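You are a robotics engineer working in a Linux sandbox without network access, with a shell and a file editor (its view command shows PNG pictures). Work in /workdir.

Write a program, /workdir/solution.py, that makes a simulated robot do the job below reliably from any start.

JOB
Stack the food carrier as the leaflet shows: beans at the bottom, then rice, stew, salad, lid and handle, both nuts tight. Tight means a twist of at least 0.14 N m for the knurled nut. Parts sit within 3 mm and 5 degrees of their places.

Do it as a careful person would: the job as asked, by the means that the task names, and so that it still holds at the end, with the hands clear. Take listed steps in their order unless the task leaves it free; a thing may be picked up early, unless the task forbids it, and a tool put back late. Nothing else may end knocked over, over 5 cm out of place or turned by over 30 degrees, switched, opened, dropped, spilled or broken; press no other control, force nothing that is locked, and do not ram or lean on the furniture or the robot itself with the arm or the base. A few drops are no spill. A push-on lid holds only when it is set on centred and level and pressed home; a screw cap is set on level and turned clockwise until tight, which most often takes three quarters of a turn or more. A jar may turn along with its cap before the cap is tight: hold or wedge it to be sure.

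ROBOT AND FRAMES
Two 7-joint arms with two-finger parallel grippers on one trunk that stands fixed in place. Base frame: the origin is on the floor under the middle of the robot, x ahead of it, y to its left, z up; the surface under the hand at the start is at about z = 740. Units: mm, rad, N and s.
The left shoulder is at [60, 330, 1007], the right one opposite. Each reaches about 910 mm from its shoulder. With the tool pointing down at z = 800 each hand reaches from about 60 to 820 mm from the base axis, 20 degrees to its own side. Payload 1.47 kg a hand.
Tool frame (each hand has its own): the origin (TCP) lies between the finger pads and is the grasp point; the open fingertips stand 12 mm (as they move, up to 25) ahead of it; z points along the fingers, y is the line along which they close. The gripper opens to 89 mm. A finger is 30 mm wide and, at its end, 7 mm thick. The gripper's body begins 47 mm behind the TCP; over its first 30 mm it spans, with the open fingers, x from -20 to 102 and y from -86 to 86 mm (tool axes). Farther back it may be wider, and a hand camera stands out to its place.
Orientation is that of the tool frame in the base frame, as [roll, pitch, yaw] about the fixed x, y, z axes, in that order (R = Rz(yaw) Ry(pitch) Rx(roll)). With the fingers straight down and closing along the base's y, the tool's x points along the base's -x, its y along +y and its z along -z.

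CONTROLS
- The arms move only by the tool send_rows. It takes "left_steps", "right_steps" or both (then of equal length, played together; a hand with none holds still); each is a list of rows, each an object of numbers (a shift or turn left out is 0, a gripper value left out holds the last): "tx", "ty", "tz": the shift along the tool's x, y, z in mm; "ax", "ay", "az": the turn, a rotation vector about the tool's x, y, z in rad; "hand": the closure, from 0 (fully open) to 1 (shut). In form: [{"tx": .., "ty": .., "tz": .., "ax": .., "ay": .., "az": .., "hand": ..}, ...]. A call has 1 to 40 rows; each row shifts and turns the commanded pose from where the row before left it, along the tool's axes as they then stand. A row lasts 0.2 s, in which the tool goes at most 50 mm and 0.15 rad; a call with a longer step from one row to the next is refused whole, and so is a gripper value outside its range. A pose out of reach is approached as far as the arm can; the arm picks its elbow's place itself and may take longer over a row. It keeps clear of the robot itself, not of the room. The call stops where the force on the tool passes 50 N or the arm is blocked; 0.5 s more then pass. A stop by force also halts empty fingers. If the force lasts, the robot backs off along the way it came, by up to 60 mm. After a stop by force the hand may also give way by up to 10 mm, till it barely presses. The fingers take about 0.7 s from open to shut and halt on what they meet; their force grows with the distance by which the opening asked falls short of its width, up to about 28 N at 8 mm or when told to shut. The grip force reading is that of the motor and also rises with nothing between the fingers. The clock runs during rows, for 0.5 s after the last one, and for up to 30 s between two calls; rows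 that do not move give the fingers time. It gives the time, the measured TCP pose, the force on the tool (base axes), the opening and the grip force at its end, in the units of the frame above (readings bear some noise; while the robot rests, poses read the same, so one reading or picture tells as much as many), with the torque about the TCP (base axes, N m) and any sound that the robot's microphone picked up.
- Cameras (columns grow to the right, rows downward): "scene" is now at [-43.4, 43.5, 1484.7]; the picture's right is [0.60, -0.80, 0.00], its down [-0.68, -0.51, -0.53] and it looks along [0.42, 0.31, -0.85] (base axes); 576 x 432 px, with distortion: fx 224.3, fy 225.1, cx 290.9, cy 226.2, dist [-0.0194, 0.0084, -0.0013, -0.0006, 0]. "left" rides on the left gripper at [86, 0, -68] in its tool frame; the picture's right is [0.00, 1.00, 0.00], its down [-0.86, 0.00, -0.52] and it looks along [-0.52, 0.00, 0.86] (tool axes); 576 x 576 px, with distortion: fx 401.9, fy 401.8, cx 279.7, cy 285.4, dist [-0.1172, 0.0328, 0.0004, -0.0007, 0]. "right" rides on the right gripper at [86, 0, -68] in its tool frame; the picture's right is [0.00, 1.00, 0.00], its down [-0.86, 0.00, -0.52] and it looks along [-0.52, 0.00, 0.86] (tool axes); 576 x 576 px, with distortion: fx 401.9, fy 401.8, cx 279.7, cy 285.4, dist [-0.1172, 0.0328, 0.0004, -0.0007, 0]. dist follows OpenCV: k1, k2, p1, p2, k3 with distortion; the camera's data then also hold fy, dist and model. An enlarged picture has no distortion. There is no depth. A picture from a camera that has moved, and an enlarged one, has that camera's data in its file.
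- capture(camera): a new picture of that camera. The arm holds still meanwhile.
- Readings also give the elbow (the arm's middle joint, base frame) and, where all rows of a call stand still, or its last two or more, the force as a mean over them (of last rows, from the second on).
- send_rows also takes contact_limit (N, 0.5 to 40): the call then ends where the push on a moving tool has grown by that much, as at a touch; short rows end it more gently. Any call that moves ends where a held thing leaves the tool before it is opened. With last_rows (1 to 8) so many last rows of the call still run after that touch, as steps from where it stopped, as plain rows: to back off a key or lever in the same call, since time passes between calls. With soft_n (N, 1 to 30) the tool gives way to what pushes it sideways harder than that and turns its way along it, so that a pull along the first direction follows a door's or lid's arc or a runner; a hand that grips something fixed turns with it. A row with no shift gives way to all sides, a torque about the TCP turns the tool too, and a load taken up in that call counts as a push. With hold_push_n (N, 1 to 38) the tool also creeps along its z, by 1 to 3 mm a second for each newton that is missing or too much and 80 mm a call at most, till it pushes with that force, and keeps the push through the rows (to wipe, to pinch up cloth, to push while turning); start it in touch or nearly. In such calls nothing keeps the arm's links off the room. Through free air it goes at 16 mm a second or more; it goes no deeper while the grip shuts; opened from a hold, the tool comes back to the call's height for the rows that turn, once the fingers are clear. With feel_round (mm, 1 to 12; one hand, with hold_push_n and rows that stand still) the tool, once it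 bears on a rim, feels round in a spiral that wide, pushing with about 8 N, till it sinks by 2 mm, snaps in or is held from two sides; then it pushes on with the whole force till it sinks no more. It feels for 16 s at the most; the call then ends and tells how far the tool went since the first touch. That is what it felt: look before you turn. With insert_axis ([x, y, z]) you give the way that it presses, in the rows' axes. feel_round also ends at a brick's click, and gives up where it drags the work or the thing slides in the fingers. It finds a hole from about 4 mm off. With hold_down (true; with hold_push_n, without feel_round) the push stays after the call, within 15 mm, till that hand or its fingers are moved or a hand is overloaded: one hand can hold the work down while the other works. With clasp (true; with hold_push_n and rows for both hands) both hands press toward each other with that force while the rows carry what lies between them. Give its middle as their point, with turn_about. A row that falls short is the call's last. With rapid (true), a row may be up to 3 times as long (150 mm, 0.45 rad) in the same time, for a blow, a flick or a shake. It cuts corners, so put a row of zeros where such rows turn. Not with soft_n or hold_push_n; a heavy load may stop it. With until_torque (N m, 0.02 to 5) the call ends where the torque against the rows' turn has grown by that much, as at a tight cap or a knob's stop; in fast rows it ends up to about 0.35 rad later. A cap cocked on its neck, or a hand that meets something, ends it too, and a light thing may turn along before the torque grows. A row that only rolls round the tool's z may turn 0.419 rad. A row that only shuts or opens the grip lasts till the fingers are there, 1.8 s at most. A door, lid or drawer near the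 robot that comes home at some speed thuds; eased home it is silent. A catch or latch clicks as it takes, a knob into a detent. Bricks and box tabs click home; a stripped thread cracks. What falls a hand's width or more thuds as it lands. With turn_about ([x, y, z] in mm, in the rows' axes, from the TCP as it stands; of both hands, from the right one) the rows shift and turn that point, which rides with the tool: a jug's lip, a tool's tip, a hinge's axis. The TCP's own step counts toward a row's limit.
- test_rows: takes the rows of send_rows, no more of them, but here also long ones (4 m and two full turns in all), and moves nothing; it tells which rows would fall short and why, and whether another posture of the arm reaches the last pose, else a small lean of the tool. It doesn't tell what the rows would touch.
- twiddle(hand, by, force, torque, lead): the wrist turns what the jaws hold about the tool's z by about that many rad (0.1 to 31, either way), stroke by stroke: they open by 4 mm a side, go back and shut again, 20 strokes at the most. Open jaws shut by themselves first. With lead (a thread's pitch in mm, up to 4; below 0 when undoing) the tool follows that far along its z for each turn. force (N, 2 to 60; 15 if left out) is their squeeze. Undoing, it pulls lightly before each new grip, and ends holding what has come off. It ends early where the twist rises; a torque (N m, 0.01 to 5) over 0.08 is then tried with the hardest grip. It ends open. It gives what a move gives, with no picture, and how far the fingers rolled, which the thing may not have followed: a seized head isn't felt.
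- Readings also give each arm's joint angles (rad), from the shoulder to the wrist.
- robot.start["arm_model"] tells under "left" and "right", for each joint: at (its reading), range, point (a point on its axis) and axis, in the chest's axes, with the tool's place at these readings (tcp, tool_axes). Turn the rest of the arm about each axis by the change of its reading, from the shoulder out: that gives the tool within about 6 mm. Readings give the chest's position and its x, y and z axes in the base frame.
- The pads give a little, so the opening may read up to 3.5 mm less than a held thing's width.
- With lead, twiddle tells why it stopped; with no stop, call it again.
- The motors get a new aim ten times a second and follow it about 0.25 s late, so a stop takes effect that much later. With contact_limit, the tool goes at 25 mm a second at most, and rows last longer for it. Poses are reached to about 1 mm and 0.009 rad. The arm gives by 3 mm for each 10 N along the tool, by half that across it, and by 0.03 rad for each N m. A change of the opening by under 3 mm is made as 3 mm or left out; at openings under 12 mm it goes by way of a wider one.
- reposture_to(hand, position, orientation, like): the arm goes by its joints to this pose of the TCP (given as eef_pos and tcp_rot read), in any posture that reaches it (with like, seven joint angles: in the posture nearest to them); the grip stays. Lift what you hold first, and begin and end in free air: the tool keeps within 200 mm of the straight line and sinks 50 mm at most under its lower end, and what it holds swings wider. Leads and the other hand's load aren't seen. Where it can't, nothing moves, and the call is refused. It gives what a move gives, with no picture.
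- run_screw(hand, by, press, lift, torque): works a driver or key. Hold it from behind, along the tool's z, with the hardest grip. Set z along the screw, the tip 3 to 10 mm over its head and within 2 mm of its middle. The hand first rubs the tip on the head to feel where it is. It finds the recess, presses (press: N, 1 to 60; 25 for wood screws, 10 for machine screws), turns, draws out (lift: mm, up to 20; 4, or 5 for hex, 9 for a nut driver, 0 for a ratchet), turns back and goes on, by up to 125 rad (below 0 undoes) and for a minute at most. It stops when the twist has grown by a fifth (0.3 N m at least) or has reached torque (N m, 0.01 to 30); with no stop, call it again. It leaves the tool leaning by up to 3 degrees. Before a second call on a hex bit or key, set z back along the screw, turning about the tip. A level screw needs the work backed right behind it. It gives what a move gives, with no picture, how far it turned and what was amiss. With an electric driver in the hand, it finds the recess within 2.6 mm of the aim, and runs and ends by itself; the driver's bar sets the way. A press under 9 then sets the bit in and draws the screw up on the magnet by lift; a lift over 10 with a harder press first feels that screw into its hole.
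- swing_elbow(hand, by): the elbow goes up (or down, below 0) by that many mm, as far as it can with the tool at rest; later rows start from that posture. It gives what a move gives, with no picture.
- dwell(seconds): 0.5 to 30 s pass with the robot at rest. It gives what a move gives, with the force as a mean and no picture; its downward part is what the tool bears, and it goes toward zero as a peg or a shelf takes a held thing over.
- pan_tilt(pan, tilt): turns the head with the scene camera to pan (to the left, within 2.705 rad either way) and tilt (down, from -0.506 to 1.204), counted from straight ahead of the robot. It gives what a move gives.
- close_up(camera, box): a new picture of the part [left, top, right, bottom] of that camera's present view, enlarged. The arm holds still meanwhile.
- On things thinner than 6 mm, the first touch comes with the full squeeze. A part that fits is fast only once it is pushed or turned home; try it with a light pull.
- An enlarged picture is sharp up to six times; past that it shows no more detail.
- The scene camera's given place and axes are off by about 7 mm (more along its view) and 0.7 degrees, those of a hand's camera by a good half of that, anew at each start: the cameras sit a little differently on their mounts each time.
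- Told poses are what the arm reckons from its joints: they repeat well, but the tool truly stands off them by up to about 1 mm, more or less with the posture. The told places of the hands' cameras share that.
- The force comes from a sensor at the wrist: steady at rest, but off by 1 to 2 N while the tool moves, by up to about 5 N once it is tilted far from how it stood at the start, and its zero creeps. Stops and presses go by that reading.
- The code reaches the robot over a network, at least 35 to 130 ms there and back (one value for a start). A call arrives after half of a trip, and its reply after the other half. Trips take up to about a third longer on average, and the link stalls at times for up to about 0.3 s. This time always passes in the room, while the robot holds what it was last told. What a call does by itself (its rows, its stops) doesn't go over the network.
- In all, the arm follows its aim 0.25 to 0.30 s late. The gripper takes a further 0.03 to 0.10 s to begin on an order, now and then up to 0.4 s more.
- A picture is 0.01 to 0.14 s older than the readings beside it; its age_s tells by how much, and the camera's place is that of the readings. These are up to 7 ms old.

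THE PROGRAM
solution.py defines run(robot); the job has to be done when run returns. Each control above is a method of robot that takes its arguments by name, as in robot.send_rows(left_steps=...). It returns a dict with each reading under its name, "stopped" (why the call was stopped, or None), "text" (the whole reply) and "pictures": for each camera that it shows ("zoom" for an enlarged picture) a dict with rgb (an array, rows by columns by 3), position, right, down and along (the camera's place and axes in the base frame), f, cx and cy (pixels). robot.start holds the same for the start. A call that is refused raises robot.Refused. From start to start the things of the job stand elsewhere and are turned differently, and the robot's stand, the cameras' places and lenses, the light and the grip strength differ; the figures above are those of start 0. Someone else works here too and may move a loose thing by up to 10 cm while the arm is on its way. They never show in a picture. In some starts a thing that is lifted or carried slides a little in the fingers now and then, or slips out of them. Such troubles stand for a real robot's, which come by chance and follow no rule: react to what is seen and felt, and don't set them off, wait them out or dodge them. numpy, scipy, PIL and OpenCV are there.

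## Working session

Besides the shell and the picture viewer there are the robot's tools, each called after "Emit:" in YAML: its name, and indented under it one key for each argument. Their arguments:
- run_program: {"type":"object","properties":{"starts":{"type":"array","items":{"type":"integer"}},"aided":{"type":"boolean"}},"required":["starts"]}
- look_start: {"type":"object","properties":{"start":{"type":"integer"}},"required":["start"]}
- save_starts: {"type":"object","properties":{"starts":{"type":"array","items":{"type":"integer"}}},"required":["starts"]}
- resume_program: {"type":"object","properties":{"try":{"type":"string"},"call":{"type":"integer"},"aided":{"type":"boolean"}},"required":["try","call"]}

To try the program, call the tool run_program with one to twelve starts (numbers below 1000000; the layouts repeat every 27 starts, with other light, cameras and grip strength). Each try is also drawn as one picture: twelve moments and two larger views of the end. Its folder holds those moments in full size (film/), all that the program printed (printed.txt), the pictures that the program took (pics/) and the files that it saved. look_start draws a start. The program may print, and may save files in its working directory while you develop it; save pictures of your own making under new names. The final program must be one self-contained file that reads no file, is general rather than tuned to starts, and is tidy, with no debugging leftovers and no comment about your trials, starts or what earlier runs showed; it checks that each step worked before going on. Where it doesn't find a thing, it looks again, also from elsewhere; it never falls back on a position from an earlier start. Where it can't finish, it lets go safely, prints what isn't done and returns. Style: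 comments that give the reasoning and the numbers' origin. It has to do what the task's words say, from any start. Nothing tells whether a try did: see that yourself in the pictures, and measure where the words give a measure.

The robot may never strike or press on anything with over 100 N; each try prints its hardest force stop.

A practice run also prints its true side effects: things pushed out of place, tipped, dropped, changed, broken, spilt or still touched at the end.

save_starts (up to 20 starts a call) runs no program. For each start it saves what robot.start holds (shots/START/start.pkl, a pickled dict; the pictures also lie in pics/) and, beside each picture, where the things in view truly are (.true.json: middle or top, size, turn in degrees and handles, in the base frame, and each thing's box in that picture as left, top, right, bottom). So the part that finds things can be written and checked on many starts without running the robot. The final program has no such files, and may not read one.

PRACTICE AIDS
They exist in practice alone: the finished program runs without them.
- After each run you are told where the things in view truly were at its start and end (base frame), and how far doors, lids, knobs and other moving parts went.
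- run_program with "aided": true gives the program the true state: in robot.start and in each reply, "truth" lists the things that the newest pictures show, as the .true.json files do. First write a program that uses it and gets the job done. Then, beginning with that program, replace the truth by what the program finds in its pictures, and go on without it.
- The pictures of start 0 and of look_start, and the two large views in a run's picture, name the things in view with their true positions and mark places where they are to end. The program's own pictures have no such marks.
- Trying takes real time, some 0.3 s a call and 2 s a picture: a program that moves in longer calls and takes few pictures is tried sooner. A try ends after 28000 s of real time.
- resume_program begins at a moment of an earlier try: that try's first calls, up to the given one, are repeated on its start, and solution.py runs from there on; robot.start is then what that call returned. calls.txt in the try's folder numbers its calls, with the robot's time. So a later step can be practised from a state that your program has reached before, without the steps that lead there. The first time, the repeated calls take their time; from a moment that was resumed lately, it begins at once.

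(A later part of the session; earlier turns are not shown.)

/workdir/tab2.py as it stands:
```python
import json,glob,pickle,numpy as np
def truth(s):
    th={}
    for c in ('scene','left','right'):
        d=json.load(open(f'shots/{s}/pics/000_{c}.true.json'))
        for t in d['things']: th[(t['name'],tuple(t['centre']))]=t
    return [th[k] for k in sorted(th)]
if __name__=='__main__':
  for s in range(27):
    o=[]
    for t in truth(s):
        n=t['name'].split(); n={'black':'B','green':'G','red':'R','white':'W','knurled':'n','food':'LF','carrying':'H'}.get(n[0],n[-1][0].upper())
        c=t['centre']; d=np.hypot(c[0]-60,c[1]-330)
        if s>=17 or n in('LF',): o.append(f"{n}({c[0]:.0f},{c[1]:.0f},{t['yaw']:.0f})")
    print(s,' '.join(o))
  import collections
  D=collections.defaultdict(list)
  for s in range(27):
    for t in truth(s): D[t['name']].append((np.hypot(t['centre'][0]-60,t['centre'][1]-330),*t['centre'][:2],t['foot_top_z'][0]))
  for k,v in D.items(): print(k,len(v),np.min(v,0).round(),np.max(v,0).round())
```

```bash
cd /workdir && cat dev/hook.py && cat dev/lib.py
```

```text
# ======== DEV HOOK (not in the final file)
import pickle as _pk, sys as _sys, time as _time, traceback as _tb, builtins as _bi
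np.set_printoptions(suppress=True,precision=2,linewidth=200)
_LOG=open('log.txt','w',buffering=1); _S=dict(n=0,clock=0,truth={},job=None,ov=0)
def _log(*a): _bi.print(f"[{_S['n']:3d} {_S['clock']:5.0f}]",*a,file=_LOG)
def print(*a): _log('PRINT',*a); _bi.print(f"[{_S['n']}]",*a)
_NM={'black bean pan':'beans','white rice pan':'rice','red stew pan':'stew','green salad pan':'salad','carrier frame':'frame','carrier lid':'lid','carrying handle':'handle','knurled nut':'nut'}
class _Spy:
    def __init__(s,r): s._r=r; s.start=r.start; s.Refused=r.Refused
    def __getattr__(s,k):
        f=getattr(s._r,k)
        def g(**a):
            o=f(**a); _S['n']+=1; _S['clock']=o.get('clock',_S['clock'])
            if k in('capture','close_up'):
                if 'truth' in o: _log('   truth',' '.join(f"{_NM[t['name']]}({t['centre'][0]:.0f},{t['centre'][1]:.0f},{t['foot_top_z'][0]:.0f},y{t['yaw']:.0f},t{t['tilt']:.0f})" for t in o['truth'] if t['name'] in _NM))
            else:
                rows=a.get('left_steps',[]); e={x:y for x,y in a.items() if 'steps' not in x}
                _log(k,len(rows),e or '',o['left_eef_pos'],'J7',o['left_joint angles'][6],'F',o['left_force'],'M',o['left_moment'],'w',o['left_grip_width'],(o['stopped'] or '')[:90])
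            return o
        return g
_fit=fit
def fit(views,outline,guess,spread):
    r=_fit(views,outline,guess,spread); fr=_sys._getframe(1); who=fr.f_code.co_name
    if who not in('guesses','find','calibrate'):
        nm=fr.f_locals.get('name',''); d=r.pose.p-guess.p
        _log(f'   fit {who} {nm} q{r.quality:.2f} s{r.seen:.2f} at',r.pose.p.round(1),f'yaw{np.degrees(r.pose.yaw):.1f} tilt{np.degrees(r.pose.tilt):.1f} d',d.round(1),np.degrees(turn_vector(r.pose.R@guess.R.T)).round(1),f"ov{_S['ov']}")
        if who!='refresh' or r.quality<.6:
            ims=[]
            for v in views:
                im=np.ascontiguousarray(v.rgb[...,::-1].astype(np.uint8)); px=v.project(r.pose.place(outline(r.pose.local(v.camera.p))[:,0]))
                for (a,b),ok in zip(px,v.shows(px)):
                    if 0<=a<575 and 0<=b<575: im[int(round(b)),int(round(a))]=(0,255,255) if ok else (255,0,255)
                ims.append(im)
            cv2.imwrite(f"ov{_S['ov']}.jpg",np.hstack(ims),[1,92])
        _S['ov']+=1
    return r
def _trace(name):
    f=getattr(Job,name)
    def g(s,*a,**k):
        _S['job']=s; _log('>>',name,*[x for x in a if isinstance(x,(str,float,int))])
        if name=='assemble': _pk.dump(_state(s),open(f"state_{a[0].replace(' ','')}.pkl",'wb'))
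        o=f(s,*a,**k)
        if name=='survey': _log('mount',s.arm.mount.error[:3],s.arm.mount.error[3:]*1000,{k:v.p[:2].round().tolist() for k,v in s.places.items()})
        if name in('lower','inspect','assemble','best_grasp'): _log('<<',name,o if not isinstance(o,Pose) else (o.p,o.tilt))
        if name=='inspect' and a[0] in s.stack: _log('   rel',s.stack[a[0]].p-SEATS[a[0]],np.degrees(s.stack[a[0]].tilt))
        return o
    setattr(Job,name,g)
def _state(s):
    P=lambda d:{k:(v.p,v.R) for k,v in d.items()}; m=s.arm.mount.on_tool()
    return dict(n=_S['n'],places=P(s.places),stack=P(s.stack),err=s.arm.mount.error,told=(m.p,m.R),finder=s.finder.__dict__,ground=s.ground)
def _restore(robot,path):
    d=_pk.load(open(path,'rb')); st=dict(robot.start)
    if 'arm_model' not in st: st['arm_model']=_pk.load(open('/workdir/shots/0/start.pkl','rb'))['arm_model']
    st.update(robot.dwell(seconds=.5)); robot.start=st
    j=Job(robot); P=lambda d:{k:Pose(*v) for k,v in d.items()}
    j.places,j.stack,j.ground=P(d['places']),P(d['stack']),d['ground']; m=j.arm.mount; m.error,m.known,m.told=d['err'],True,[Pose(*d['told'])]*20
    j.finder=Finder.__new__(Finder); j.finder.__dict__.update(d['finder']); _S['n']=d['n']+1
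    return j
for _n in ('survey','search','pick','set_down','put_on','sight_rods','line_up','lower','inspect','screw','assemble','let_go','best_grasp','draw_nearer'):
    if hasattr(Job,_n): _trace(_n)
_run=run
def run(robot):
    try: _run(_Spy(robot))
    except Exception: _log(_tb.format_exc()); raise
import sys,pickle,time,glob,os; sys.path.insert(0,'/workdir')
exec(''.join(open(f).read() for f in sorted(glob.glob('/workdir/src/p*.py'))))
np.set_printoptions(suppress=True,precision=2,linewidth=170)
NM={'black bean pan':'beans','white rice pan':'rice','red stew pan':'stew','green salad pan':'salad','carrier frame':'frame','carrier lid':'lid','carrying handle':'handle','knurled nut':'nut','food carrier leaflet':'leaflet'}
def tpose(t):
    n=NM[t['name']]; P=standing(t['centre'],np.radians(t['yaw'])+(np.pi/2 if n=='leaflet' else 0),t['foot_top_z'][0]); return P.shifted(-96.5*P.R[:,0]) if n=='leaflet' else P
def survey(s,run='010'):
    d=pickle.load(open(f'/workdir/runs/{run}_start{s}/survey.pkl','rb')); m=Mount()
    V=[View(x['pic'],m,Pose(x['p'],x['R']),x['opening']) for x in d['shots']]
    return m,V,[t for t in d['truth'] if t['name'] in NM],d['shoulder']
def draw(view,items,scale=1):
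    im=cv2.resize(view.rgb[...,::-1].astype(np.uint8),None,fx=scale,fy=scale,interpolation=cv2.INTER_CUBIC)
    for ol,pose in items:
        px=view.project(pose.place(ol(pose.local(view.camera.p))[:,0]))
        for (u,v),ok in zip(px,view.shows(px)):
            if abs(u)<2000 and abs(v)<2000: cv2.circle(im,(int((u+.5)*scale),int((v+.5)*scale)),1,(0,255,255) if ok else (255,0,255),-1)
    return im
def sheet(ims,cols,name='/workdir/pics/m.png'):
    ims=list(ims)+[ims[0]*0]*(-len(ims)%cols)
    cv2.imwrite(name,np.vstack([np.hstack(ims[i:i+cols]) for i in range(0,len(ims),cols)]))
def pmap(f,xs):
    from multiprocessing import Pool
    cv2.setNumThreads(1)
    with Pool(2) as p:
        for o in p.imap(f,xs): print(o)
import re,json
def looks(run):
    """[(call, picture dict, tool, opening, truth line, following log lines)] from a run's log and pics"""
    L=open(f'/workdir/runs/{run}/log.txt').read().split('\n'); pics=sorted(glob.glob(f'/workdir/runs/{run}/pics/*_left.png'))[1:]
    calls=[int(l.split()[0]) for l in open(f'/workdir/runs/{run}/calls.txt') if 'capture' in l]
    out=[]; by={}
    for l in L:
        m=re.match(r'\[ *(\d+) ',l)
        if m: by.setdefault(int(m[1]),[]).append(l)
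    for c,f in zip(calls,pics):
        w=[re.search(r' w ([\d.]+)',l) for k in range(c) for l in by.get(k,[])]; w=float([x for x in w if x][-1][1])
        out.append(dict(call=c,file=f,opening=w,lines=by.get(c,[])))
    m=[l for l in L if '] mount' in l][0]; v=re.findall(r'\[([-\d. e]+)\]',m)[1:3]
    err=np.r_[np.array(v[0].split(),float),np.array(v[1].split(),float)/1000]
    return out,err
_s=pickle.load(open('/workdir/shots/0/start.pkl','rb')); _p=_s['pictures']['left']
TOLD=Pose(_s['left_eef_pos'],Rotation.from_euler('xyz',_s['left_tcp_rot']).as_matrix()).inverse()@Pose(_p['position'],Rotation.from_matrix(np.array([_p['right'],_p['down'],_p['along']]).T).as_matrix())
def view_of(x,err):
    pic=json.load(open(x['file'][:-3]+'json')); pic['rgb']=cv2.imread(x['file'])[...,::-1].copy()
    m=Mount(); m.told=[TOLD]*20; m.error=err; m.known=True
    cam=Pose(pic['position'],Rotation.from_matrix(np.array([pic['right'],pic['down'],pic['along']]).T).as_matrix())
    return View(pic,m,cam@TOLD.inverse(),x['opening'])
```

```bash
cd /workdir && ls runs | tail -30 && cut -c1-230 runs/011_start2/log.txt | grep -v "fit refresh" | sed -n 14,75p
```

```text
002_start1
004_start1
005_start1
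006_start1
007_start1
008_start1
009_start0
009_start12
009_start24
010_start0
010_start1
010_start10
010_start11
010_start2
010_start3
010_start4
010_start5
010_start6
010_start7
010_start8
010_start9
011_start0
011_start13
011_start14
011_start2
011_start24
011_start8
012_start2
012_start24
013_start24
[ 13    29] send_rows 16  [510.6, 527.8, 1010.8] J7 1.99 F [0.4, -0.2, 0.0] M [0.03, 0.05, 0.01] w 88.7 
[ 14    29]    truth frame(539,533,740,y17,t0) beans(425,303,740,y-92,t0) rice(561,736,740,y-101,t0) stew(385,728,740,y-96,t0) salad(575,314,740,y-89,t0) lid(563,971,740,y-49,t0) handle(362,513,740,y99,t0) nut(375,178,740,y-27,t0)
[ 14    29] mount [ 3.24 -0.71 -3.94] [ 0.9   6.53 -8.25] {'lid': [564.0, 971.0], 'nut 1': [583.0, 83.0], 'beans': [426.0, 303.0], 'nut 2': [376.0, 178.0], 'stew': [385.0, 728.0], 'rice': [562.0, 736.0], 'salad': [575.0, 314.0], '
[ 14    29] >> assemble beans
[ 14    29] >> search frame
[ 14    29] >> search beans
[ 14    29] >> pick beans
[ 14    29] >> best_grasp beans
[ 14    29] << best_grasp (array([-17.4 ,  53.54,  54.1 ]), 0.0)
[ 15    37] send_rows 28  [371.1, 288.0, 989.5] J7 -1.072 F [0.1, 0.0, -0.2] M [0.02, 0.02, 0.0] w 26.7 
[ 16    37]    truth frame(539,533,740,y17,t0) beans(425,303,740,y-92,t0) rice(561,736,740,y-101,t0) stew(385,728,740,y-96,t0) salad(575,314,740,y-89,t0) lid(563,971,740,y-49,t0) handle(362,513,740,y99,t0) nut(375,178,740,y-27,t0)
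[ 17    39] send_rows 5  [370.9, 287.0, 834.4] J7 -1.084 F [0.1, -0.1, 0.0] M [0.01, 0.0, 0.0] w 26.7 
[ 18    39]    truth frame(539,533,740,y17,t0) beans(425,303,740,y-92,t0) rice(561,736,740,y-101,t0) stew(385,728,740,y-96,t0) salad(575,314,740,y-89,t0) lid(563,971,740,y-49,t0) handle(362,513,740,y99,t0) nut(375,178,740,y-27,t0)
[ 18    39]    fit pick beans q0.91 s0.63 at [425.7 302.9 741. ] yaw87.4 tilt0.0 d [0.3 0.1 1. ] [ 0.   0.  -0.2] ov2
[ 19    40] send_rows 2  [371.1, 287.9, 824.3] J7 -1.1 F [0.1, -0.2, 0.1] M [0.03, 0.01, 0.0] w 26.7 
[ 20    42] send_rows 6 {'contact_limit': 4.0} [371.3, 287.7, 794.6] J7 -1.119 F [0.5, -0.2, 0.4] M [0.04, 0.07, -0.01] w 26.7 
[ 21    43] send_rows 1  [370.9, 287.8, 794.8] J7 -1.119 F [0.3, -0.3, 0.3] M [0.05, 0.04, -0.01] w 26.7 
[ 22    44] send_rows 1  [371.0, 287.9, 794.9] J7 -1.119 F [0.7, -0.1, 0.3] M [0.07, 0.02, -0.04] w 4.7 
[ 23    46] send_rows 5  [370.7, 288.4, 810.5] J7 -1.114 F [0.4, -0.3, -3.8] M [0.0, 0.25, 0.0] w 4.7 
[ 24    46]    truth frame(539,533,740,y17,t0) beans(424,302,752,y-94,t1) rice(561,736,740,y-101,t0) stew(385,728,740,y-96,t0) salad(575,314,740,y-89,t0) lid(563,971,740,y-49,t0) handle(362,513,740,y99,t0) nut(375,178,740,y-27,t0)
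[ 24    46]    fit see_load beans q0.91 s0.32 at [423.6 302.4 755.5] yaw86.1 tilt1.2 d [-0.8 -0.7 -0.4] [ 0.7  0.7 -1.3] ov3
[ 24    46] >> put_on beans
[ 24    46] >> sight_rods
[ 25    53] send_rows 32  [425.0, 478.4, 1016.5] J7 0.309 F [0.4, -0.4, -3.8] M [-0.11, -0.07, 0.01] w 4.7 
[ 26    53]    truth frame(539,533,740,y17,t0) beans(394,525,959,y17,t1) rice(561,736,740,y-101,t0) stew(385,728,740,y-96,t0) salad(575,314,740,y-89,t0) lid(563,971,740,y-49,t0) handle(362,513,740,y99,t0) nut(375,178,740,y-27,t0) 
[ 26    53]    fit see_load beans q0.81 s0.33 at [394.5 524.4 962. ] yaw-163.4 tilt0.9 d [ 0.5 -0.3 -0. ] [-0.3 -0.4 -0.1] ov4
[ 27    56] send_rows 16  [564.1, 522.6, 1014.6] J7 0.251 F [0.1, -0.2, -3.5] M [-0.13, -0.09, 0.0] w 4.7 
[ 28    56]    truth frame(539,533,740,y17,t0) beans(532,568,958,y17,t1) rice(561,736,740,y-101,t0) stew(385,728,740,y-96,t0) salad(575,314,740,y-89,t0) lid(563,971,740,y-49,t0) handle(362,513,740,y99,t0) nut(375,178,740,y-27,t0) 
[ 28    56]    fit see_load beans q0.84 s0.32 at [532.7 567.7 960. ] yaw-162.7 tilt0.9 d [ 0.4 -0.3 -0.4] [-0.3 -0.4  0.1] ov5
[ 28    56]    fit sight_rods  q0.75 s0.50 at [539.6 532.9 740. ] yaw17.0 tilt0.0 d [-0.1 -0.  -0. ] [0.  0.  0.1] ov6
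[ 28    56]    fit sight_rods  q0.73 s1.00 at [539.6 532.9 740. ] yaw17.0 tilt0.0 d [-0.  0.  0.] [0. 0. 0.] ov7
[ 28    56]    fit sight_rods  q0.78 s1.00 at [539.6 532.9 740. ] yaw17.0 tilt0.0 d [-0. -0.  0.] [0. 0. 0.] ov8
[ 28    56] >> line_up 173.0
[ 29    59] send_rows 9  [570.7, 487.4, 966.6] J7 0.325 F [0.3, -0.2, -3.4] M [-0.13, -0.07, 0.0] w 4.7 
[ 30    59]    truth frame(539,533,740,y17,t0) beans(539,534,911,y17,t1) rice(561,736,740,y-101,t0) stew(385,728,740,y-96,t0) salad(575,314,740,y-89,t0) lid(563,971,740,y-49,t0) handle(362,513,740,y99,t0) nut(375,178,740,y-27,t0) 
[ 30    59]    fit see_load beans q0.83 s0.33 at [539.7 532.7 913. ] yaw-163.0 tilt0.5 d [ 0.3 -0.3  0.1] [-0.2 -0.1  0. ] ov9
[ 30    59] >> lower 164.0 1.0 3.0
[ 31    62] send_rows 10 {'contact_limit': 3.0} [571.3, 487.0, 958.0] J7 0.325 F [0.2, -0.3, -3.5] M [-0.12, -0.1, 0.0] w 4.7 
[ 31    62] << lower 0.4045137628285147
[ 31    62] >> lower 15.0 5.0 6.0
[ 32    68] send_rows 30 {'contact_limit': 6.0} [569.5, 486.7, 807.6] J7 0.304 F [0.6, -0.4, -3.5] M [-0.1, -0.02, 0.0] w 4.7 
[ 32    68] << lower -0.9954862371714626
[ 32    68] >> lower 3.0 1.2 6.0
[ 33    71] send_rows 10 {'contact_limit': 6.0} [569.7, 487.4, 799.8] J7 0.3 F [0.3, -0.4, -1.6] M [-0.09, -0.02, 0.0] w 4.7 stopped in row 10 (left hand): the force on the tool changed by as much as was asked; the 
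[ 33    71] << lower 3.2045137628284692
[ 33    71] >> draw_nearer
[ 33    71] >> let_go
[ 34    72] send_rows 1  [569.8, 487.4, 800.0] J7 0.3 F [0.2, -0.2, 0.3] M [0.02, 0.03, 0.0] w 26.7 
[ 35    74] send_rows 4  [569.1, 486.8, 834.1] J7 0.309 F [0.9, 0.0, 0.4] M [-0.01, 0.13, 0.01] w 26.7 
[ 35    74] >> inspect beans
[ 36    76] send_rows 8  [519.6, 517.7, 1004.8] J7 0.251 F [0.7, -0.2, 0.4] M [0.03, 0.1, 0.0] w 26.7 
[ 37    77] send_rows 1  [519.7, 517.7, 1004.6] J7 0.251 F [0.3, -0.4, 0.0] M [0.07, 0.04, -0.01] w 88.7 
[ 38    77]    truth frame(539,533,740,y17,t0) beans(538,533,745,y17,t0) rice(561,736,740,y-101,t0) stew(385,728,740,y-96,t0) salad(575,314,740,y-89,t0) lid(563,971,740,y-49,t0) handle(362,513,740,y99,t0) nut(375,178,740,y-27,t0) 
[ 38    77]    fit inspect beans q0.96 s1.00 at [538.6 533.4 745.7] yaw16.8 tilt0.4 d [-1.   0.5  0.7] [ 0.2 -0.4 -0.2] ov10
[ 38    77]    fit inspect beans q0.91 s1.00 at [539.3 533.1 740.2] yaw17.0 tilt0.0 d [ 0.7 -0.3  0.2] [0.  0.  0.2] ov11
[ 38    77] << inspect True
[ 38    77]    rel [-0.55  0.52  0.49] 0.4361737818993994
[ 38    77] << assemble True
[ 38    77] >> assemble rice
[ 38    77] >> search frame
[ 38    77] >> search rice
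[ 38    77] >> pick rice
```

```bash
cd /workdir && cat dev/t4.py dev/t9.py && cat dev/e5.py | head -60 && ls runs/011_start2 | head -20
```

```text
exec(open('/workdir/dev/lib.py').read())
from tab2 import truth
os.chdir('/workdir')
class Fake:
    def __init__(s,st): s.start=st
def follow(s,poses,opening=None,**k):
    global LOG
    rows=s.rows(poses)
    assert max(np.hypot(np.hypot(r['ax'],r['ay']),r['az']) for r in rows)<.15 and max(length([r['tx'],r['ty'],r['tz']]) for r in rows)<50
    LOG['slack']=min(LOG['slack'],min(s.slack(p) for p in poses)); LOG['t']+=.2*len(poses)+.6
    s.aim=s.pose=poses[-1]; s.last_joint=s.attitude(s.aim)[0]; LOG['roll']=max(LOG['roll'],max(abs(s.attitude(p)[0]) for p in poses))
    if opening is not None: s.opening=opening if opening else GRIPS[kind(LOG['name'])][0]
    return False
Arm.follow=follow
Job.look=lambda s:None; Job.refresh=lambda s,v:None
def fit(views,outline,guess,spread): return Fit(guess,1,1)
_c=Job.clearance
def work(s,seed=None):
    global LOG
    LOG=dict(slack=99,t=0,roll=0)
    st=pickle.load(open(f'shots/{s}/start.pkl','rb')); j=Job(Fake(st)); T=truth(s)
    if s==0: T=T+[dict(name='carrier lid',centre=[650,900,0],yaw=0,foot_top_z=[740])]
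    for t in T:
        if t['name'] in NM:
            n=NM[t['name']]; j.places[n if n!='nut' else f'nut {1+("nut 1" in j.places)}']=tpose(t)
    j.places.pop('leaflet',0); j.ground=cv2.convexHull(np.float32([p.p[:2] for p in j.places.values()]))
    j.places['leaflet']=standing([max(j.frame.p[0]+95,min(j.places['rice'].p[0],j.places['salad'].p[0])+75),j.frame.p[1]])
    a=j.arm; a.aim=a.pose=a.posed(a.at(.1,580,1120)); a.last_joint=0; o=f'{s}:'; f0=j.frame.p; t0=time.time()
    for name in SEATS:
        LOG['name']=name; j.last_seen=None
        for k in range(4):
            try:
                if not j.held: g=j.best_grasp(name); o+=f" {name[:2]}{j.ease([j.places[name]@g],GRIPS[kind(name)][1],[name]):.0f}"+(f'L{np.degrees(g.tilt):.0f}' if g.tilt>.01 else '')+f"/{j.best_setting(name,g.inverse())[0]:.0f}"
                if j.attempt(name): break
            except Trouble as e: o+=f' [{e}]'
        else: o+=' FAIL'; break
    return o+f" moved{apart(f0,j.frame.p):.0f} slack{LOG['slack']:.0f} roll{LOG['roll']:.1f} t{LOG['t']:.0f} cpu{time.time()-t0:.0f}"
if __name__=='__main__': pmap(work,range(27))
exec(open('/workdir/dev/t6.py').read().split("if __name__")[0])
def see(view,name,in_hand):
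    n=[0]
    pads=view.tool.backed(-16)
    def starts():
        for wide,slide,pivot in [(.35,0,0)]+[(1,s,p) for p in (0,.1,-.1) for s in (0,6,12,-6)]:
            n[0]+=1
            g=pads@Pose([0,0,slide],turn([0,pivot,0]))@pads.inverse()@view.tool@in_hand
            yield g,wide*hinged_spread(g,pads,[2,.8,3],[.05 if name=='handle' else .025,.04,.025])
    return best_fit([view],OUTLINES[name],starts()),n[0]
def one(run):
    s=''; first={}; Q={}
    for x,err,n,g,T in held(run):
        v=view_of(x,err)
        if n not in first or g.p[2]<765: first[n]=v.tool.inverse()@fit([v],OUTLINES[n],g,flat_spread(2,.02,2,.03*(n!='nut'))).pose
        t=time.time(); r,k=see(v,n,first[n]); ih=v.tool.inverse()@r.pose
        h={'lid':11.5,'handle':24,'nut':8}.get(n,23); c=r.pose.place([0,0,h])
        Q.setdefault(n,[]).append((r.quality,r.seen,k,*(c[:2]-T[:2]),abs(np.degrees(r.pose.tilt)-T[4]),time.time()-t,length(ih.p-first[n].p)))
    for n,q in Q.items():
        q=np.array(q); s+=f"{run[9:]} {n} n{len(q)} q{q[:,0].min():.2f} tries{q[:,2].max():.0f} max{abs(q[:,3:5]).max():.1f} dtilt{q[:,5].max():.1f} slid{q[:,7].max():.1f}| "
    return s.rstrip()
pmap(one,['011_start%d'%s for s in (0,2,8,13,14,24)])
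def get(b,name):
    o=b.r.capture(camera='left'); t=tr(o,name)
    for x in t: print('   T',x['name'],x['centre'],x['yaw'],x['tilt'],x['foot_top_z'])
    return t
def run(robot):
    if 'left_eef_pos' not in robot.start: robot.start.update(robot.dwell(seconds=.5))
    b=Bot2(robot); np.set_printoptions(suppress=True,precision=2); d=np.radians
    F=np.array([588,482,945.5]); fy=d(95)
    L=np.array([618,933,763.]); az=np.arctan2(603,558)
    b.go('left',[450,650,1030],Rz(az-np.pi)@DOWN,hand=.4)
    R=Rz(az-np.pi)@DOWN@rv([0,.65,0])
    b.go('left',L-R@[0,0,60]+[0,0,16],R,still=3); print(b.last['left_joint angles'])
    b.go('left',L+[0,0,16.5]-3*uv(az),R,step=10,contact_limit=3,still=2); print(b.last['left_joint angles']); shot(b,'lid2'); b.grip(1)
    b.go('left',L+[0,0,44]-20*uv(az),step=10); b.weigh(); shot(b,'lid3'); get(b,'lid')
    b.go('left',L+[0,0,240]-150*uv(az),step=15); get(b,'lid')
    R=Rz(d(6)-np.pi)@DOWN@rv([0,.65,0])
    b.go('left',F+[0,0,60],R,step=20); t=get(b,'lid')[0]; shot(b,'lid4')
    G=F+[0,0,60]+np.array([590,482,0])-[*t['centre'][:2],0]
    b.go('left',G)
    b.go('left',G-[0,0,80],step=5,contact_limit=5); b.weigh(); shot(b,'lid5'); b.grip(.35); get(b,'lid'); b.go('left',G)
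    H=np.array([459,466,788.]); R=Rz(d(72-180))@DOWN
    b.go('left',H+[0,0,240],R,hand=.6)
    b.go('left',H+[0,0,60]); shot(b,'han0')
    b.go('left',H+[0,0,2],contact_limit=4); shot(b,'han1'); b.grip(1); b.go('left',H+[0,0,40]); b.weigh(); shot(b,'han2')
    b.go('left',H+[0,0,240],step=20); R=Rz(d(95-180))@DOWN
    b.go('left',F+[0,0,80],R,step=20); shot(b,'han3'); G=F+[0,0,55]
    b.go('left',G); t=get(b,'handle')[0]; f=get(b,'frame')[0]; shot(b,'han4')
    G=G+np.array([*f['centre'][:2],0])-[*t['centre'][:2],0]; b.go('left',G)
    b.go('left',G-[0,0,30],step=2,contact_limit=6); b.weigh(); shot(b,'han5'); get(b,'handle'); b.grip(.6); get(b,'handle'); b.go('left',G+[0,0,50]); shot(b,'han6')
    for k,(N,sg) in enumerate((([562,344,756.],-1),([630,208,756.],1))):
        N=np.array(N); R=Rz(d(-180))@DOWN
        b.go('left',N+[0,0,290],R,hand=.55)
        b.go('left',N+[0,0,50]); shot(b,f'nut{k}0'); b.go('left',N+[0,0,12],contact_limit=3); b.grip(1); b.go('left',N+[0,0,290],step=20); shot(b,f'nut{k}1')
        T=F+sg*73*uv(fy); R=Rz(fy+(0 if sg>0 else np.pi)-2*np.pi)@DOWN if 0 else Rz(d(-175))@DOWN
        b.go('left',T+[0,0,100],R); b.go('left',T+[0,0,45],R); shot(b,f'nut{k}2')
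        t=max(get(b,'nut'),key=lambda x:x['centre'][2]); f=get(b,'frame')[0]
        T=np.array([*f['centre'][:2],945.5])+sg*73*uv(d(f['yaw']+180))
        G=b.pose('left')[0]+[*(T[:2]-t['centre'][:2]),-12]
        b.go('left',G); shot(b,f'nut{k}3')
        b.go('left',G-[0,0,15],step=1,contact_limit=4); b.weigh(); get(b,'nut'); shot(b,f'nut{k}4')
        for j in range(3):
            o=b.call('twiddle',hand='left',by=20,force=20,torque=.2,lead=1.0); print(o['text'][:500].split('clock')[0],{k:v for k,v in o.items() if not k.startswith(('right','chest','text','truth','head'))}); get(b,'nut')
            if o['stopped']: break
        b.cmd['left']=b.meas(); shot(b,f'nut{k}5')
        b.go('left',T+[0,0,100])
calls.txt
film
film.png
log.txt
ov10.jpg
ov100.jpg
ov11.jpg
ov14.jpg
ov15.jpg
ov16.jpg
ov17.jpg
ov18.jpg
ov19.jpg
ov2.jpg
ov20.jpg
ov21.jpg
ov22.jpg
ov23.jpg
ov25.jpg
ov26.jpg
```

```bash
cd /workdir && cut -c1-200 runs/011_start2/log.txt | grep -v "fit refresh" | grep -v truth | sed -n '/assemble lid/,$p' | head -130
```

```text
[131   220] >> assemble lid
[131   220] >> search frame
[131   220] >> search lid
[131   220] >> pick lid
[131   220] >> best_grasp lid
[131   220] << best_grasp (array([-2.49, -3.12, 40.11]), 0.5700000000000001)
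[132   224] send_rows 12  [549.7, 950.6, 988.2] J7 -0.122 F [0.2, 0.0, 0.4] M [-0.02, 0.04, 0.01] w 61.7 
[134   226] send_rows 6  [548.0, 949.8, 813.7] J7 -0.178 F [0.3, -0.1, 0.3] M [-0.01, 0.06, 0.01] w 61.7 
[135   226]    fit pick lid q1.00 s0.82 at [563.4 970.8 741. ] yaw0.4 tilt0.0 d [-0.6  0.1  1. ] [0. 0. 0.] ov61
[136   227] send_rows 2  [551.4, 955.4, 806.5] J7 -0.171 F [0.2, -0.3, 0.2] M [0.02, 0.04, 0.02] w 61.7 
[137   229] send_rows 6 {'contact_limit': 4.0} [561.1, 968.3, 781.0] J7 -0.154 F [0.4, -0.7, 0.1] M [0.08, 0.06, 0.06] w 61.7 
[138   230] send_rows 1  [561.1, 968.3, 781.0] J7 -0.154 F [0.5, -0.5, 0.2] M [0.04, 0.09, 0.05] w 61.7 
[139   231] send_rows 1  [561.1, 968.3, 781.0] J7 -0.154 F [0.5, -0.4, 0.4] M [0.02, 0.1, 0.05] w 41.2 
[140   233] send_rows 5  [561.2, 968.9, 797.4] J7 -0.15 F [0.0, -0.5, -1.1] M [0.08, -0.01, 0.02] w 41.2 
[141   233]    fit see_load lid q1.00 s0.75 at [563.6 971.5 757.3] yaw0.5 tilt0.2 d [-0.3 -0.4  0.1] [-0.1  0.1 -0. ] ov62
[141   233] >> set_down
[142   235] send_rows 9  [465.4, 820.1, 796.3] J7 -0.314 F [0.0, -0.2, -0.6] M [0.01, 0.01, 0.0] w 41.2 
[143   238] send_rows 10 {'contact_limit': 4.0} [465.6, 820.7, 780.9] J7 -0.319 F [0.3, 0.3, 0.5] M [-0.04, 0.06, 0.02] w 41.2 stopped in row 10 (left hand): the force on the tool changed by as much a
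[143   238] >> let_go
[144   239] send_rows 1  [465.6, 820.7, 780.9] J7 -0.319 F [-0.2, -0.1, 0.4] M [-0.01, 0.01, -0.01] w 62.3 
[145   240] send_rows 4  [453.4, 805.5, 809.0] J7 -0.314 F [0.1, -0.2, 0.1] M [0.02, 0.02, 0.01] w 62.3 
[145   240] >> search frame
[145   240] >> search lid
[145   240] >> pick lid
[145   240] >> best_grasp lid
[145   240] << best_grasp (array([ 0.  ,  0.  , 35.83]), 0.0)
[146   244] send_rows 12  [468.0, 824.0, 989.4] J7 -0.093 F [0.2, -0.6, 0.0] M [0.09, 0.02, 0.01] w 62.3 
[148   246] send_rows 6  [469.4, 823.1, 816.2] J7 -0.127 F [0.2, -0.8, 0.1] M [0.13, 0.05, 0.0] w 62.3 
[149   246]    fit pick lid q0.99 s0.90 at [468.6 823.4 740.7] yaw-0.9 tilt0.0 d [-0.3  0.4  0.7] [0. 0. 0.] ov64
[150   247] send_rows 2  [468.4, 823.6, 806.9] J7 -0.131 F [0.3, -0.8, -0.1] M [0.12, 0.04, 0.0] w 62.3 
[151   248] send_rows 6 {'contact_limit': 4.0} [468.2, 823.7, 776.5] J7 -0.138 F [0.2, -0.7, 0.0] M [0.11, 0.02, 0.0] w 62.3 
[152   249] send_rows 1  [468.3, 823.9, 776.9] J7 -0.138 F [0.2, -0.7, -0.2] M [0.1, 0.03, 0.01] w 62.3 
[153   251] send_rows 1  [468.4, 823.9, 777.2] J7 -0.14 F [0.1, -0.4, 0.4] M [0.05, 0.0, 0.01] w 41.2 
[154   253] send_rows 5  [468.3, 823.9, 793.1] J7 -0.134 F [0.5, -0.6, -0.7] M [0.09, 0.09, -0.01] w 41.2 
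[155   253]    fit see_load lid q1.00 s0.77 at [468.5 823.4 756.6] yaw-1.0 tilt0.0 d [-0.1 -0.2 -0.5] [0.1 0.1 0. ] ov65
[155   253] >> put_on lid
[155   253] >> sight_rods
[156   258] send_rows 25  [402.6, 516.3, 995.3] J7 -0.058 F [0.2, -0.7, -1.0] M [0.11, 0.03, -0.01] w 41.2 
[157   258]    fit see_load lid q0.95 s0.77 at [402.3 516.3 958.7] yaw-28.3 tilt0.3 d [ 0. -0. -0.] [0. 0. 0.] ov66
[158   261] send_rows 11  [538.2, 560.4, 996.7] J7 -0.068 F [0.5, -0.7, -0.8] M [0.12, 0.08, 0.01] w 41.2 
[159   261]    fit see_load lid q0.91 s0.78 at [538.5 560.2 960.3] yaw-28.3 tilt0.1 d [ 0.1 -0.   0. ] [0.  0.1 0. ] ov67
[159   261]    fit sight_rods  q0.90 s0.50 at [539.7 533.6 740.5] yaw16.6 tilt0.0 d [ 0.2 -0.1  0.1] [ 0.   0.  -0.5] ov68
[159   261]    fit sight_rods  q0.85 s1.00 at [539.7 533.6 740.5] yaw16.6 tilt0.0 d [ 0. -0.  0.] [0. 0. 0.] ov69
[159   261]    fit sight_rods  q0.97 s1.00 at [539.7 533.5 740.5] yaw16.6 tilt0.0 d [-0. -0.  0.] [0. 0. 0.] ov70
[159   261] >> line_up 178.0
[160   264] send_rows 8  [538.0, 533.8, 955.3] J7 -0.021 F [0.6, -0.9, -0.8] M [0.13, 0.09, 0.0] w 41.2 
[161   264]    fit see_load lid q0.93 s0.77 at [537.6 533.7 919.1] yaw-28.7 tilt0.5 d [-0.1  0.  -0. ] [-0. -0. -0.] ov71
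[162   265] send_rows 2  [538.3, 533.7, 954.9] J7 -0.026 F [0.6, -0.7, -0.8] M [0.1, 0.08, 0.0] w 41.2 
[163   265]    fit see_load lid q0.96 s0.78 at [538.2 533.4 918.7] yaw-28.7 tilt0.2 d [ 0.  0. -0.] [-0.  0.  0.] ov72
[163   265] >> lower 164.0 1.2 6.0
[164   268] send_rows 12 {'contact_limit': 6.0} [538.4, 533.5, 942.2] J7 -0.026 F [-0.2, -1.3, 3.1] M [0.17, 0.19, 0.01] w 41.2 
[164   268] << lower 1.360841723950557
[164   268] >> let_go
[165   269] send_rows 1  [538.3, 533.7, 940.0] J7 -0.026 F [0.3, -1.0, 0.0] M [0.15, 0.04, 0.01] w 62.3 
[166   270] send_rows 4  [538.0, 533.5, 974.6] J7 -0.023 F [0.5, -0.9, -0.3] M [0.14, 0.06, -0.01] w 62.3 
[166   270] >> inspect lid
[167   272] send_rows 4  [517.0, 523.7, 1004.4] J7 -0.014 F [0.2, -0.6, -0.2] M [0.09, 0.04, 0.0] w 62.3 
[168   273] send_rows 1  [517.0, 523.7, 1004.3] J7 -0.014 F [0.3, -0.6, -0.4] M [0.09, 0.05, 0.0] w 88.7 
[169   273]    fit inspect lid q0.97 s1.00 at [538.5 533.2 905.7] yaw16.6 tilt0.1 d [-1.2 -0.3 -0.8] [-0.1 -0.1 -0. ] ov73
[169   273]    fit inspect lid q0.93 s1.00 at [539.5 533.1 740.2] yaw16.6 tilt0.0 d [-0.2 -0.4 -0.3] [0. 0. 0.] ov74
[169   273] << inspect True
[169   273]    rel [-0.91  0.42 -0.5 ] 0.11353344261432413
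[169   273] << assemble True
[169   273] >> assemble handle
[169   273] >> search frame
[169   273] >> search handle
[169   273] >> pick handle
[169   273] >> best_grasp handle
[169   273] << best_grasp (array([ 0. ,  0. , 47.3]), 2.9802322387695312e-08)
[170   276] send_rows 11  [362.5, 512.9, 989.9] J7 1.21 F [0.6, -0.8, -0.2] M [0.12, 0.08, 0.0] w 35.6 
[172   278] send_rows 5  [362.5, 511.7, 827.0] J7 1.194 F [0.7, -0.9, -0.1] M [0.14, 0.11, -0.01] w 35.6 
[173   278]    fit pick handle q0.95 s1.00 at [362.6 513.8 740. ] yaw98.9 tilt0.0 d [-0.5  1.7  0. ] [ 0.   0.  -0.1] ov76
[174   279] send_rows 2  [361.9, 513.3, 817.3] J7 1.211 F [0.4, -0.6, -0.4] M [0.1, 0.06, 0.0] w 35.6 
[175   281] send_rows 6 {'contact_limit': 4.0} [362.2, 513.4, 786.9] J7 1.201 F [0.3, -0.6, -0.2] M [0.09, 0.05, 0.0] w 35.6 
[176   281] send_rows 1  [362.2, 513.5, 787.1] J7 1.201 F [0.5, -0.6, -0.4] M [0.08, 0.07, 0.0] w 35.6 
[177   282] send_rows 1  [362.2, 513.5, 787.1] J7 1.201 F [0.1, -0.1, 0.7] M [0.26, 0.15, 0.02] w 15.5 
[178   284] send_rows 5  [361.8, 513.6, 803.4] J7 1.206 F [0.5, -0.7, -2.2] M [0.09, 0.07, -0.01] w 15.5 
[179   284]    fit see_load handle q0.87 s0.55 at [362.  513.7 755.8] yaw99.1 tilt0.1 d [ 0.2 -0.2 -0.3] [-0.3 -0.2 -0.1] ov77
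[179   284] >> put_on handle
[179   284] >> sight_rods
[180   289] send_rows 22  [403.3, 526.0, 1008.0] J7 -0.161 F [-0.1, -1.2, -2.5] M [0.18, -0.02, 0.0] w 15.5 
[181   289]    fit see_load handle q0.92 s0.54 at [402.8 525.7 959.9] yaw16.7 tilt0.5 d [-0.6 -0.1 -0.2] [-0.2  0.   0.1] ov78
[182   292] send_rows 11  [540.5, 565.7, 1007.0] J7 -0.202 F [0.1, -0.9, -2.0] M [0.12, 0.03, -0.01] w 15.5 
[183   292]    fit see_load handle q0.89 s0.55 at [540.  565.4 959. ] yaw16.9 tilt0.3 d [ 0.1 -0.2 -0.2] [-0.2 -0.   0.2] ov79
[183   292]    fit sight_rods  q0.87 s0.50 at [539.3 533.2 740.3] yaw16.6 tilt0.0 d [-0.2  0.1  0. ] [0. 0. 0.] ov80
[183   292]    fit sight_rods  q0.82 s1.00 at [539.3 533.2 740.3] yaw16.6 tilt0.0 d [-0. -0.  0.] [0. 0. 0.] ov81
[183   292]    fit sight_rods  q0.91 s1.00 at [539.3 533.2 740.3] yaw16.6 tilt0.0 d [0. 0. 0.] [0. 0. 0.] ov82
[183   292] >> line_up 210.0
[184   294] send_rows 7  [539.4, 533.4, 997.9] J7 -0.138 F [0.4, -0.6, -2.5] M [0.1, 0.07, 0.0] w 15.5 
[185   294]    fit see_load handle q0.83 s0.55 at [538.5 533.4 950.5] yaw16.5 tilt0.4 d [-0.  -0.  -0.1] [-0.1 -0.  -0. ] ov83
[186   295] send_rows 2  [540.0, 533.2, 997.9] J7 -0.134 F [-0.3, -0.6, -1.9] M [0.08, -0.03, -0.01] w 15.5 
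[187   295]    fit see_load handle q0.86 s0.55 at [539.5 533.4 950.2] yaw16.5 tilt0.2 d [-0.  0. -0.] [-0. -0. -0.] ov84
[187   295] >> lower 201.0 1.0 3.0
[188   298] send_rows 9 {'contact_limit': 3.0} [540.1, 533.3, 989.6] J7 -0.134 F [0.1, -0.9, -2.3] M [0.13, 0.03, 0.0] w 15.5 
[188   298] << lower 0.27037800810865065
[188   298] >> lower 199.0 5.0 6.0
[189   299] send_rows 1 {'contact_limit': 6.0} [540.2, 533.1, 987.2] J7 -0.134 F [0.4, -0.8, -2.2] M [0.12, 0.07, -0.01] w 15.5 
[189   299] << lower -0.12962199189132662
[189   299] >> lower 187.0 1.2 6.0
[190   301] send_rows 10 {'contact_limit': 6.0} [540.5, 533.7, 977.6] J7 -0.141 F [0.8, -0.1, 3.4] M [-0.06, 0.45, -0.02] w 15.5 
[190   301] << lower 2.2712931175315134
[190   301] >> let_go
[191   303] send_rows 1  [540.5, 533.8, 977.7] J7 -0.141 F [-0.1, -0.7, 0.1] M [0.1, -0.02, -0.01] w 35.6 
[192   304] send_rows 4  [539.3, 533.2, 1009.2] J7 -0.134 F [0.0, -0.7, -0.1] M [0.1, 0.0, -0.02] w 35.6 
[192   304] >> inspect handle
[193   305] send_rows 2  [515.7, 526.4, 1005.1] J7 -0.126 F [0.5, -0.6, 0.1] M [0.08, 0.08, -0.01] w 35.6 
[194   307] send_rows 1  [515.5, 526.3, 1004.7] J7 -0.126 F [0.4, -0.4, 0.3] M [0.05, 0.07, -0.01] w 88.7 
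[195   307]    fit inspect handle q0.84 s0.93 at [539.2 533.9 928. ] yaw16.2 tilt0.2 d [-0.   0.7 -1.3] [ 0.2 -0.  -0.4] ov85
[195   307]    fit inspect handle q0.90 s1.00 at [539.8 533.4 740.4] yaw16.7 tilt0.0 d [ 0.6 -0.5  0.4] [0.  0.  0.5] ov86
[195   307] << inspect True
[195   307]    rel [-0.41  0.66 -1.46] 0.21531855555833104
[195   307] << assemble True
[195   307] >> assemble nut 1
[195   307] >> search frame
[195   307] >> search nut 1
[195   307] >> pick nut 1
[195   307] >> best_grasp nut 1
[195   307] << best_grasp (array([ 0.  ,  0.  , 27.56]), 1.4901161193847656e-08)
[196   310] send_rows 14  [583.2, 83.2, 1022.3] J7 0.04 F [-0.2, -0.5, 0.0] M [0.08, -0.04, 0.0] w 41.9 
[198   312] send_rows 7  [582.1, 82.7, 807.4] J7 0.075 F [0.4, -0.5, 0.2] M [0.06, 0.05, 0.01] w 41.9 
[199   312]    fit pick nut 1 q0.86 s1.00 at [582.9  83.5 740.4] yaw-0.0 tilt0.0 d [0.3 0.3 0.4] [0. 0. 0.] ov88
[200   314] send_rows 2  [582.5, 84.0, 798.6] J7 0.066 F [0.2, -0.6, 0.0] M [0.09, 0.03, 0.0] w 41.9 
[201   316] send_rows 6 {'contact_limit': 4.0} [582.3, 83.2, 768.1] J7 0.073 F [0.2, -0.7, 0.3] M [0.11, 0.03, -0.01] w 41.9 
[202   316] send_rows 1  [582.4, 83.2, 768.6] J7 0.073 F [0.1, -0.6, 0.2] M [0.09, 0.03, 0.0] w 41.9 
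[203   318] send_rows 1  [582.4, 83.2, 768.6] J7 0.073 F [0.0, -0.5, 0.1] M [0.08, -0.01, -0.01] w 24.5 
[204   320] send_rows 5  [582.3, 83.5, 784.6] J7 0.07 F [0.2, -0.6, -0.4] M [0.07, 0.03, -0.01] w 24.5 
[205   320]    fit see_load nut q0.86 s0.65 at [582.9  83.1 757.3] yaw0.1 tilt0.6 d [ 0.6 -0.3  0.4] [0.2 0.4 0. ] ov89
[205   320] >> put_on nut 1
[205   320] >> sight_rods
[206   326] send_rows 31  [561.0, 533.5, 1021.7] J7 -0.038 F [0.5, -0.5, -0.1] M [0.08, 0.07, 0.0] w 24.5 
```

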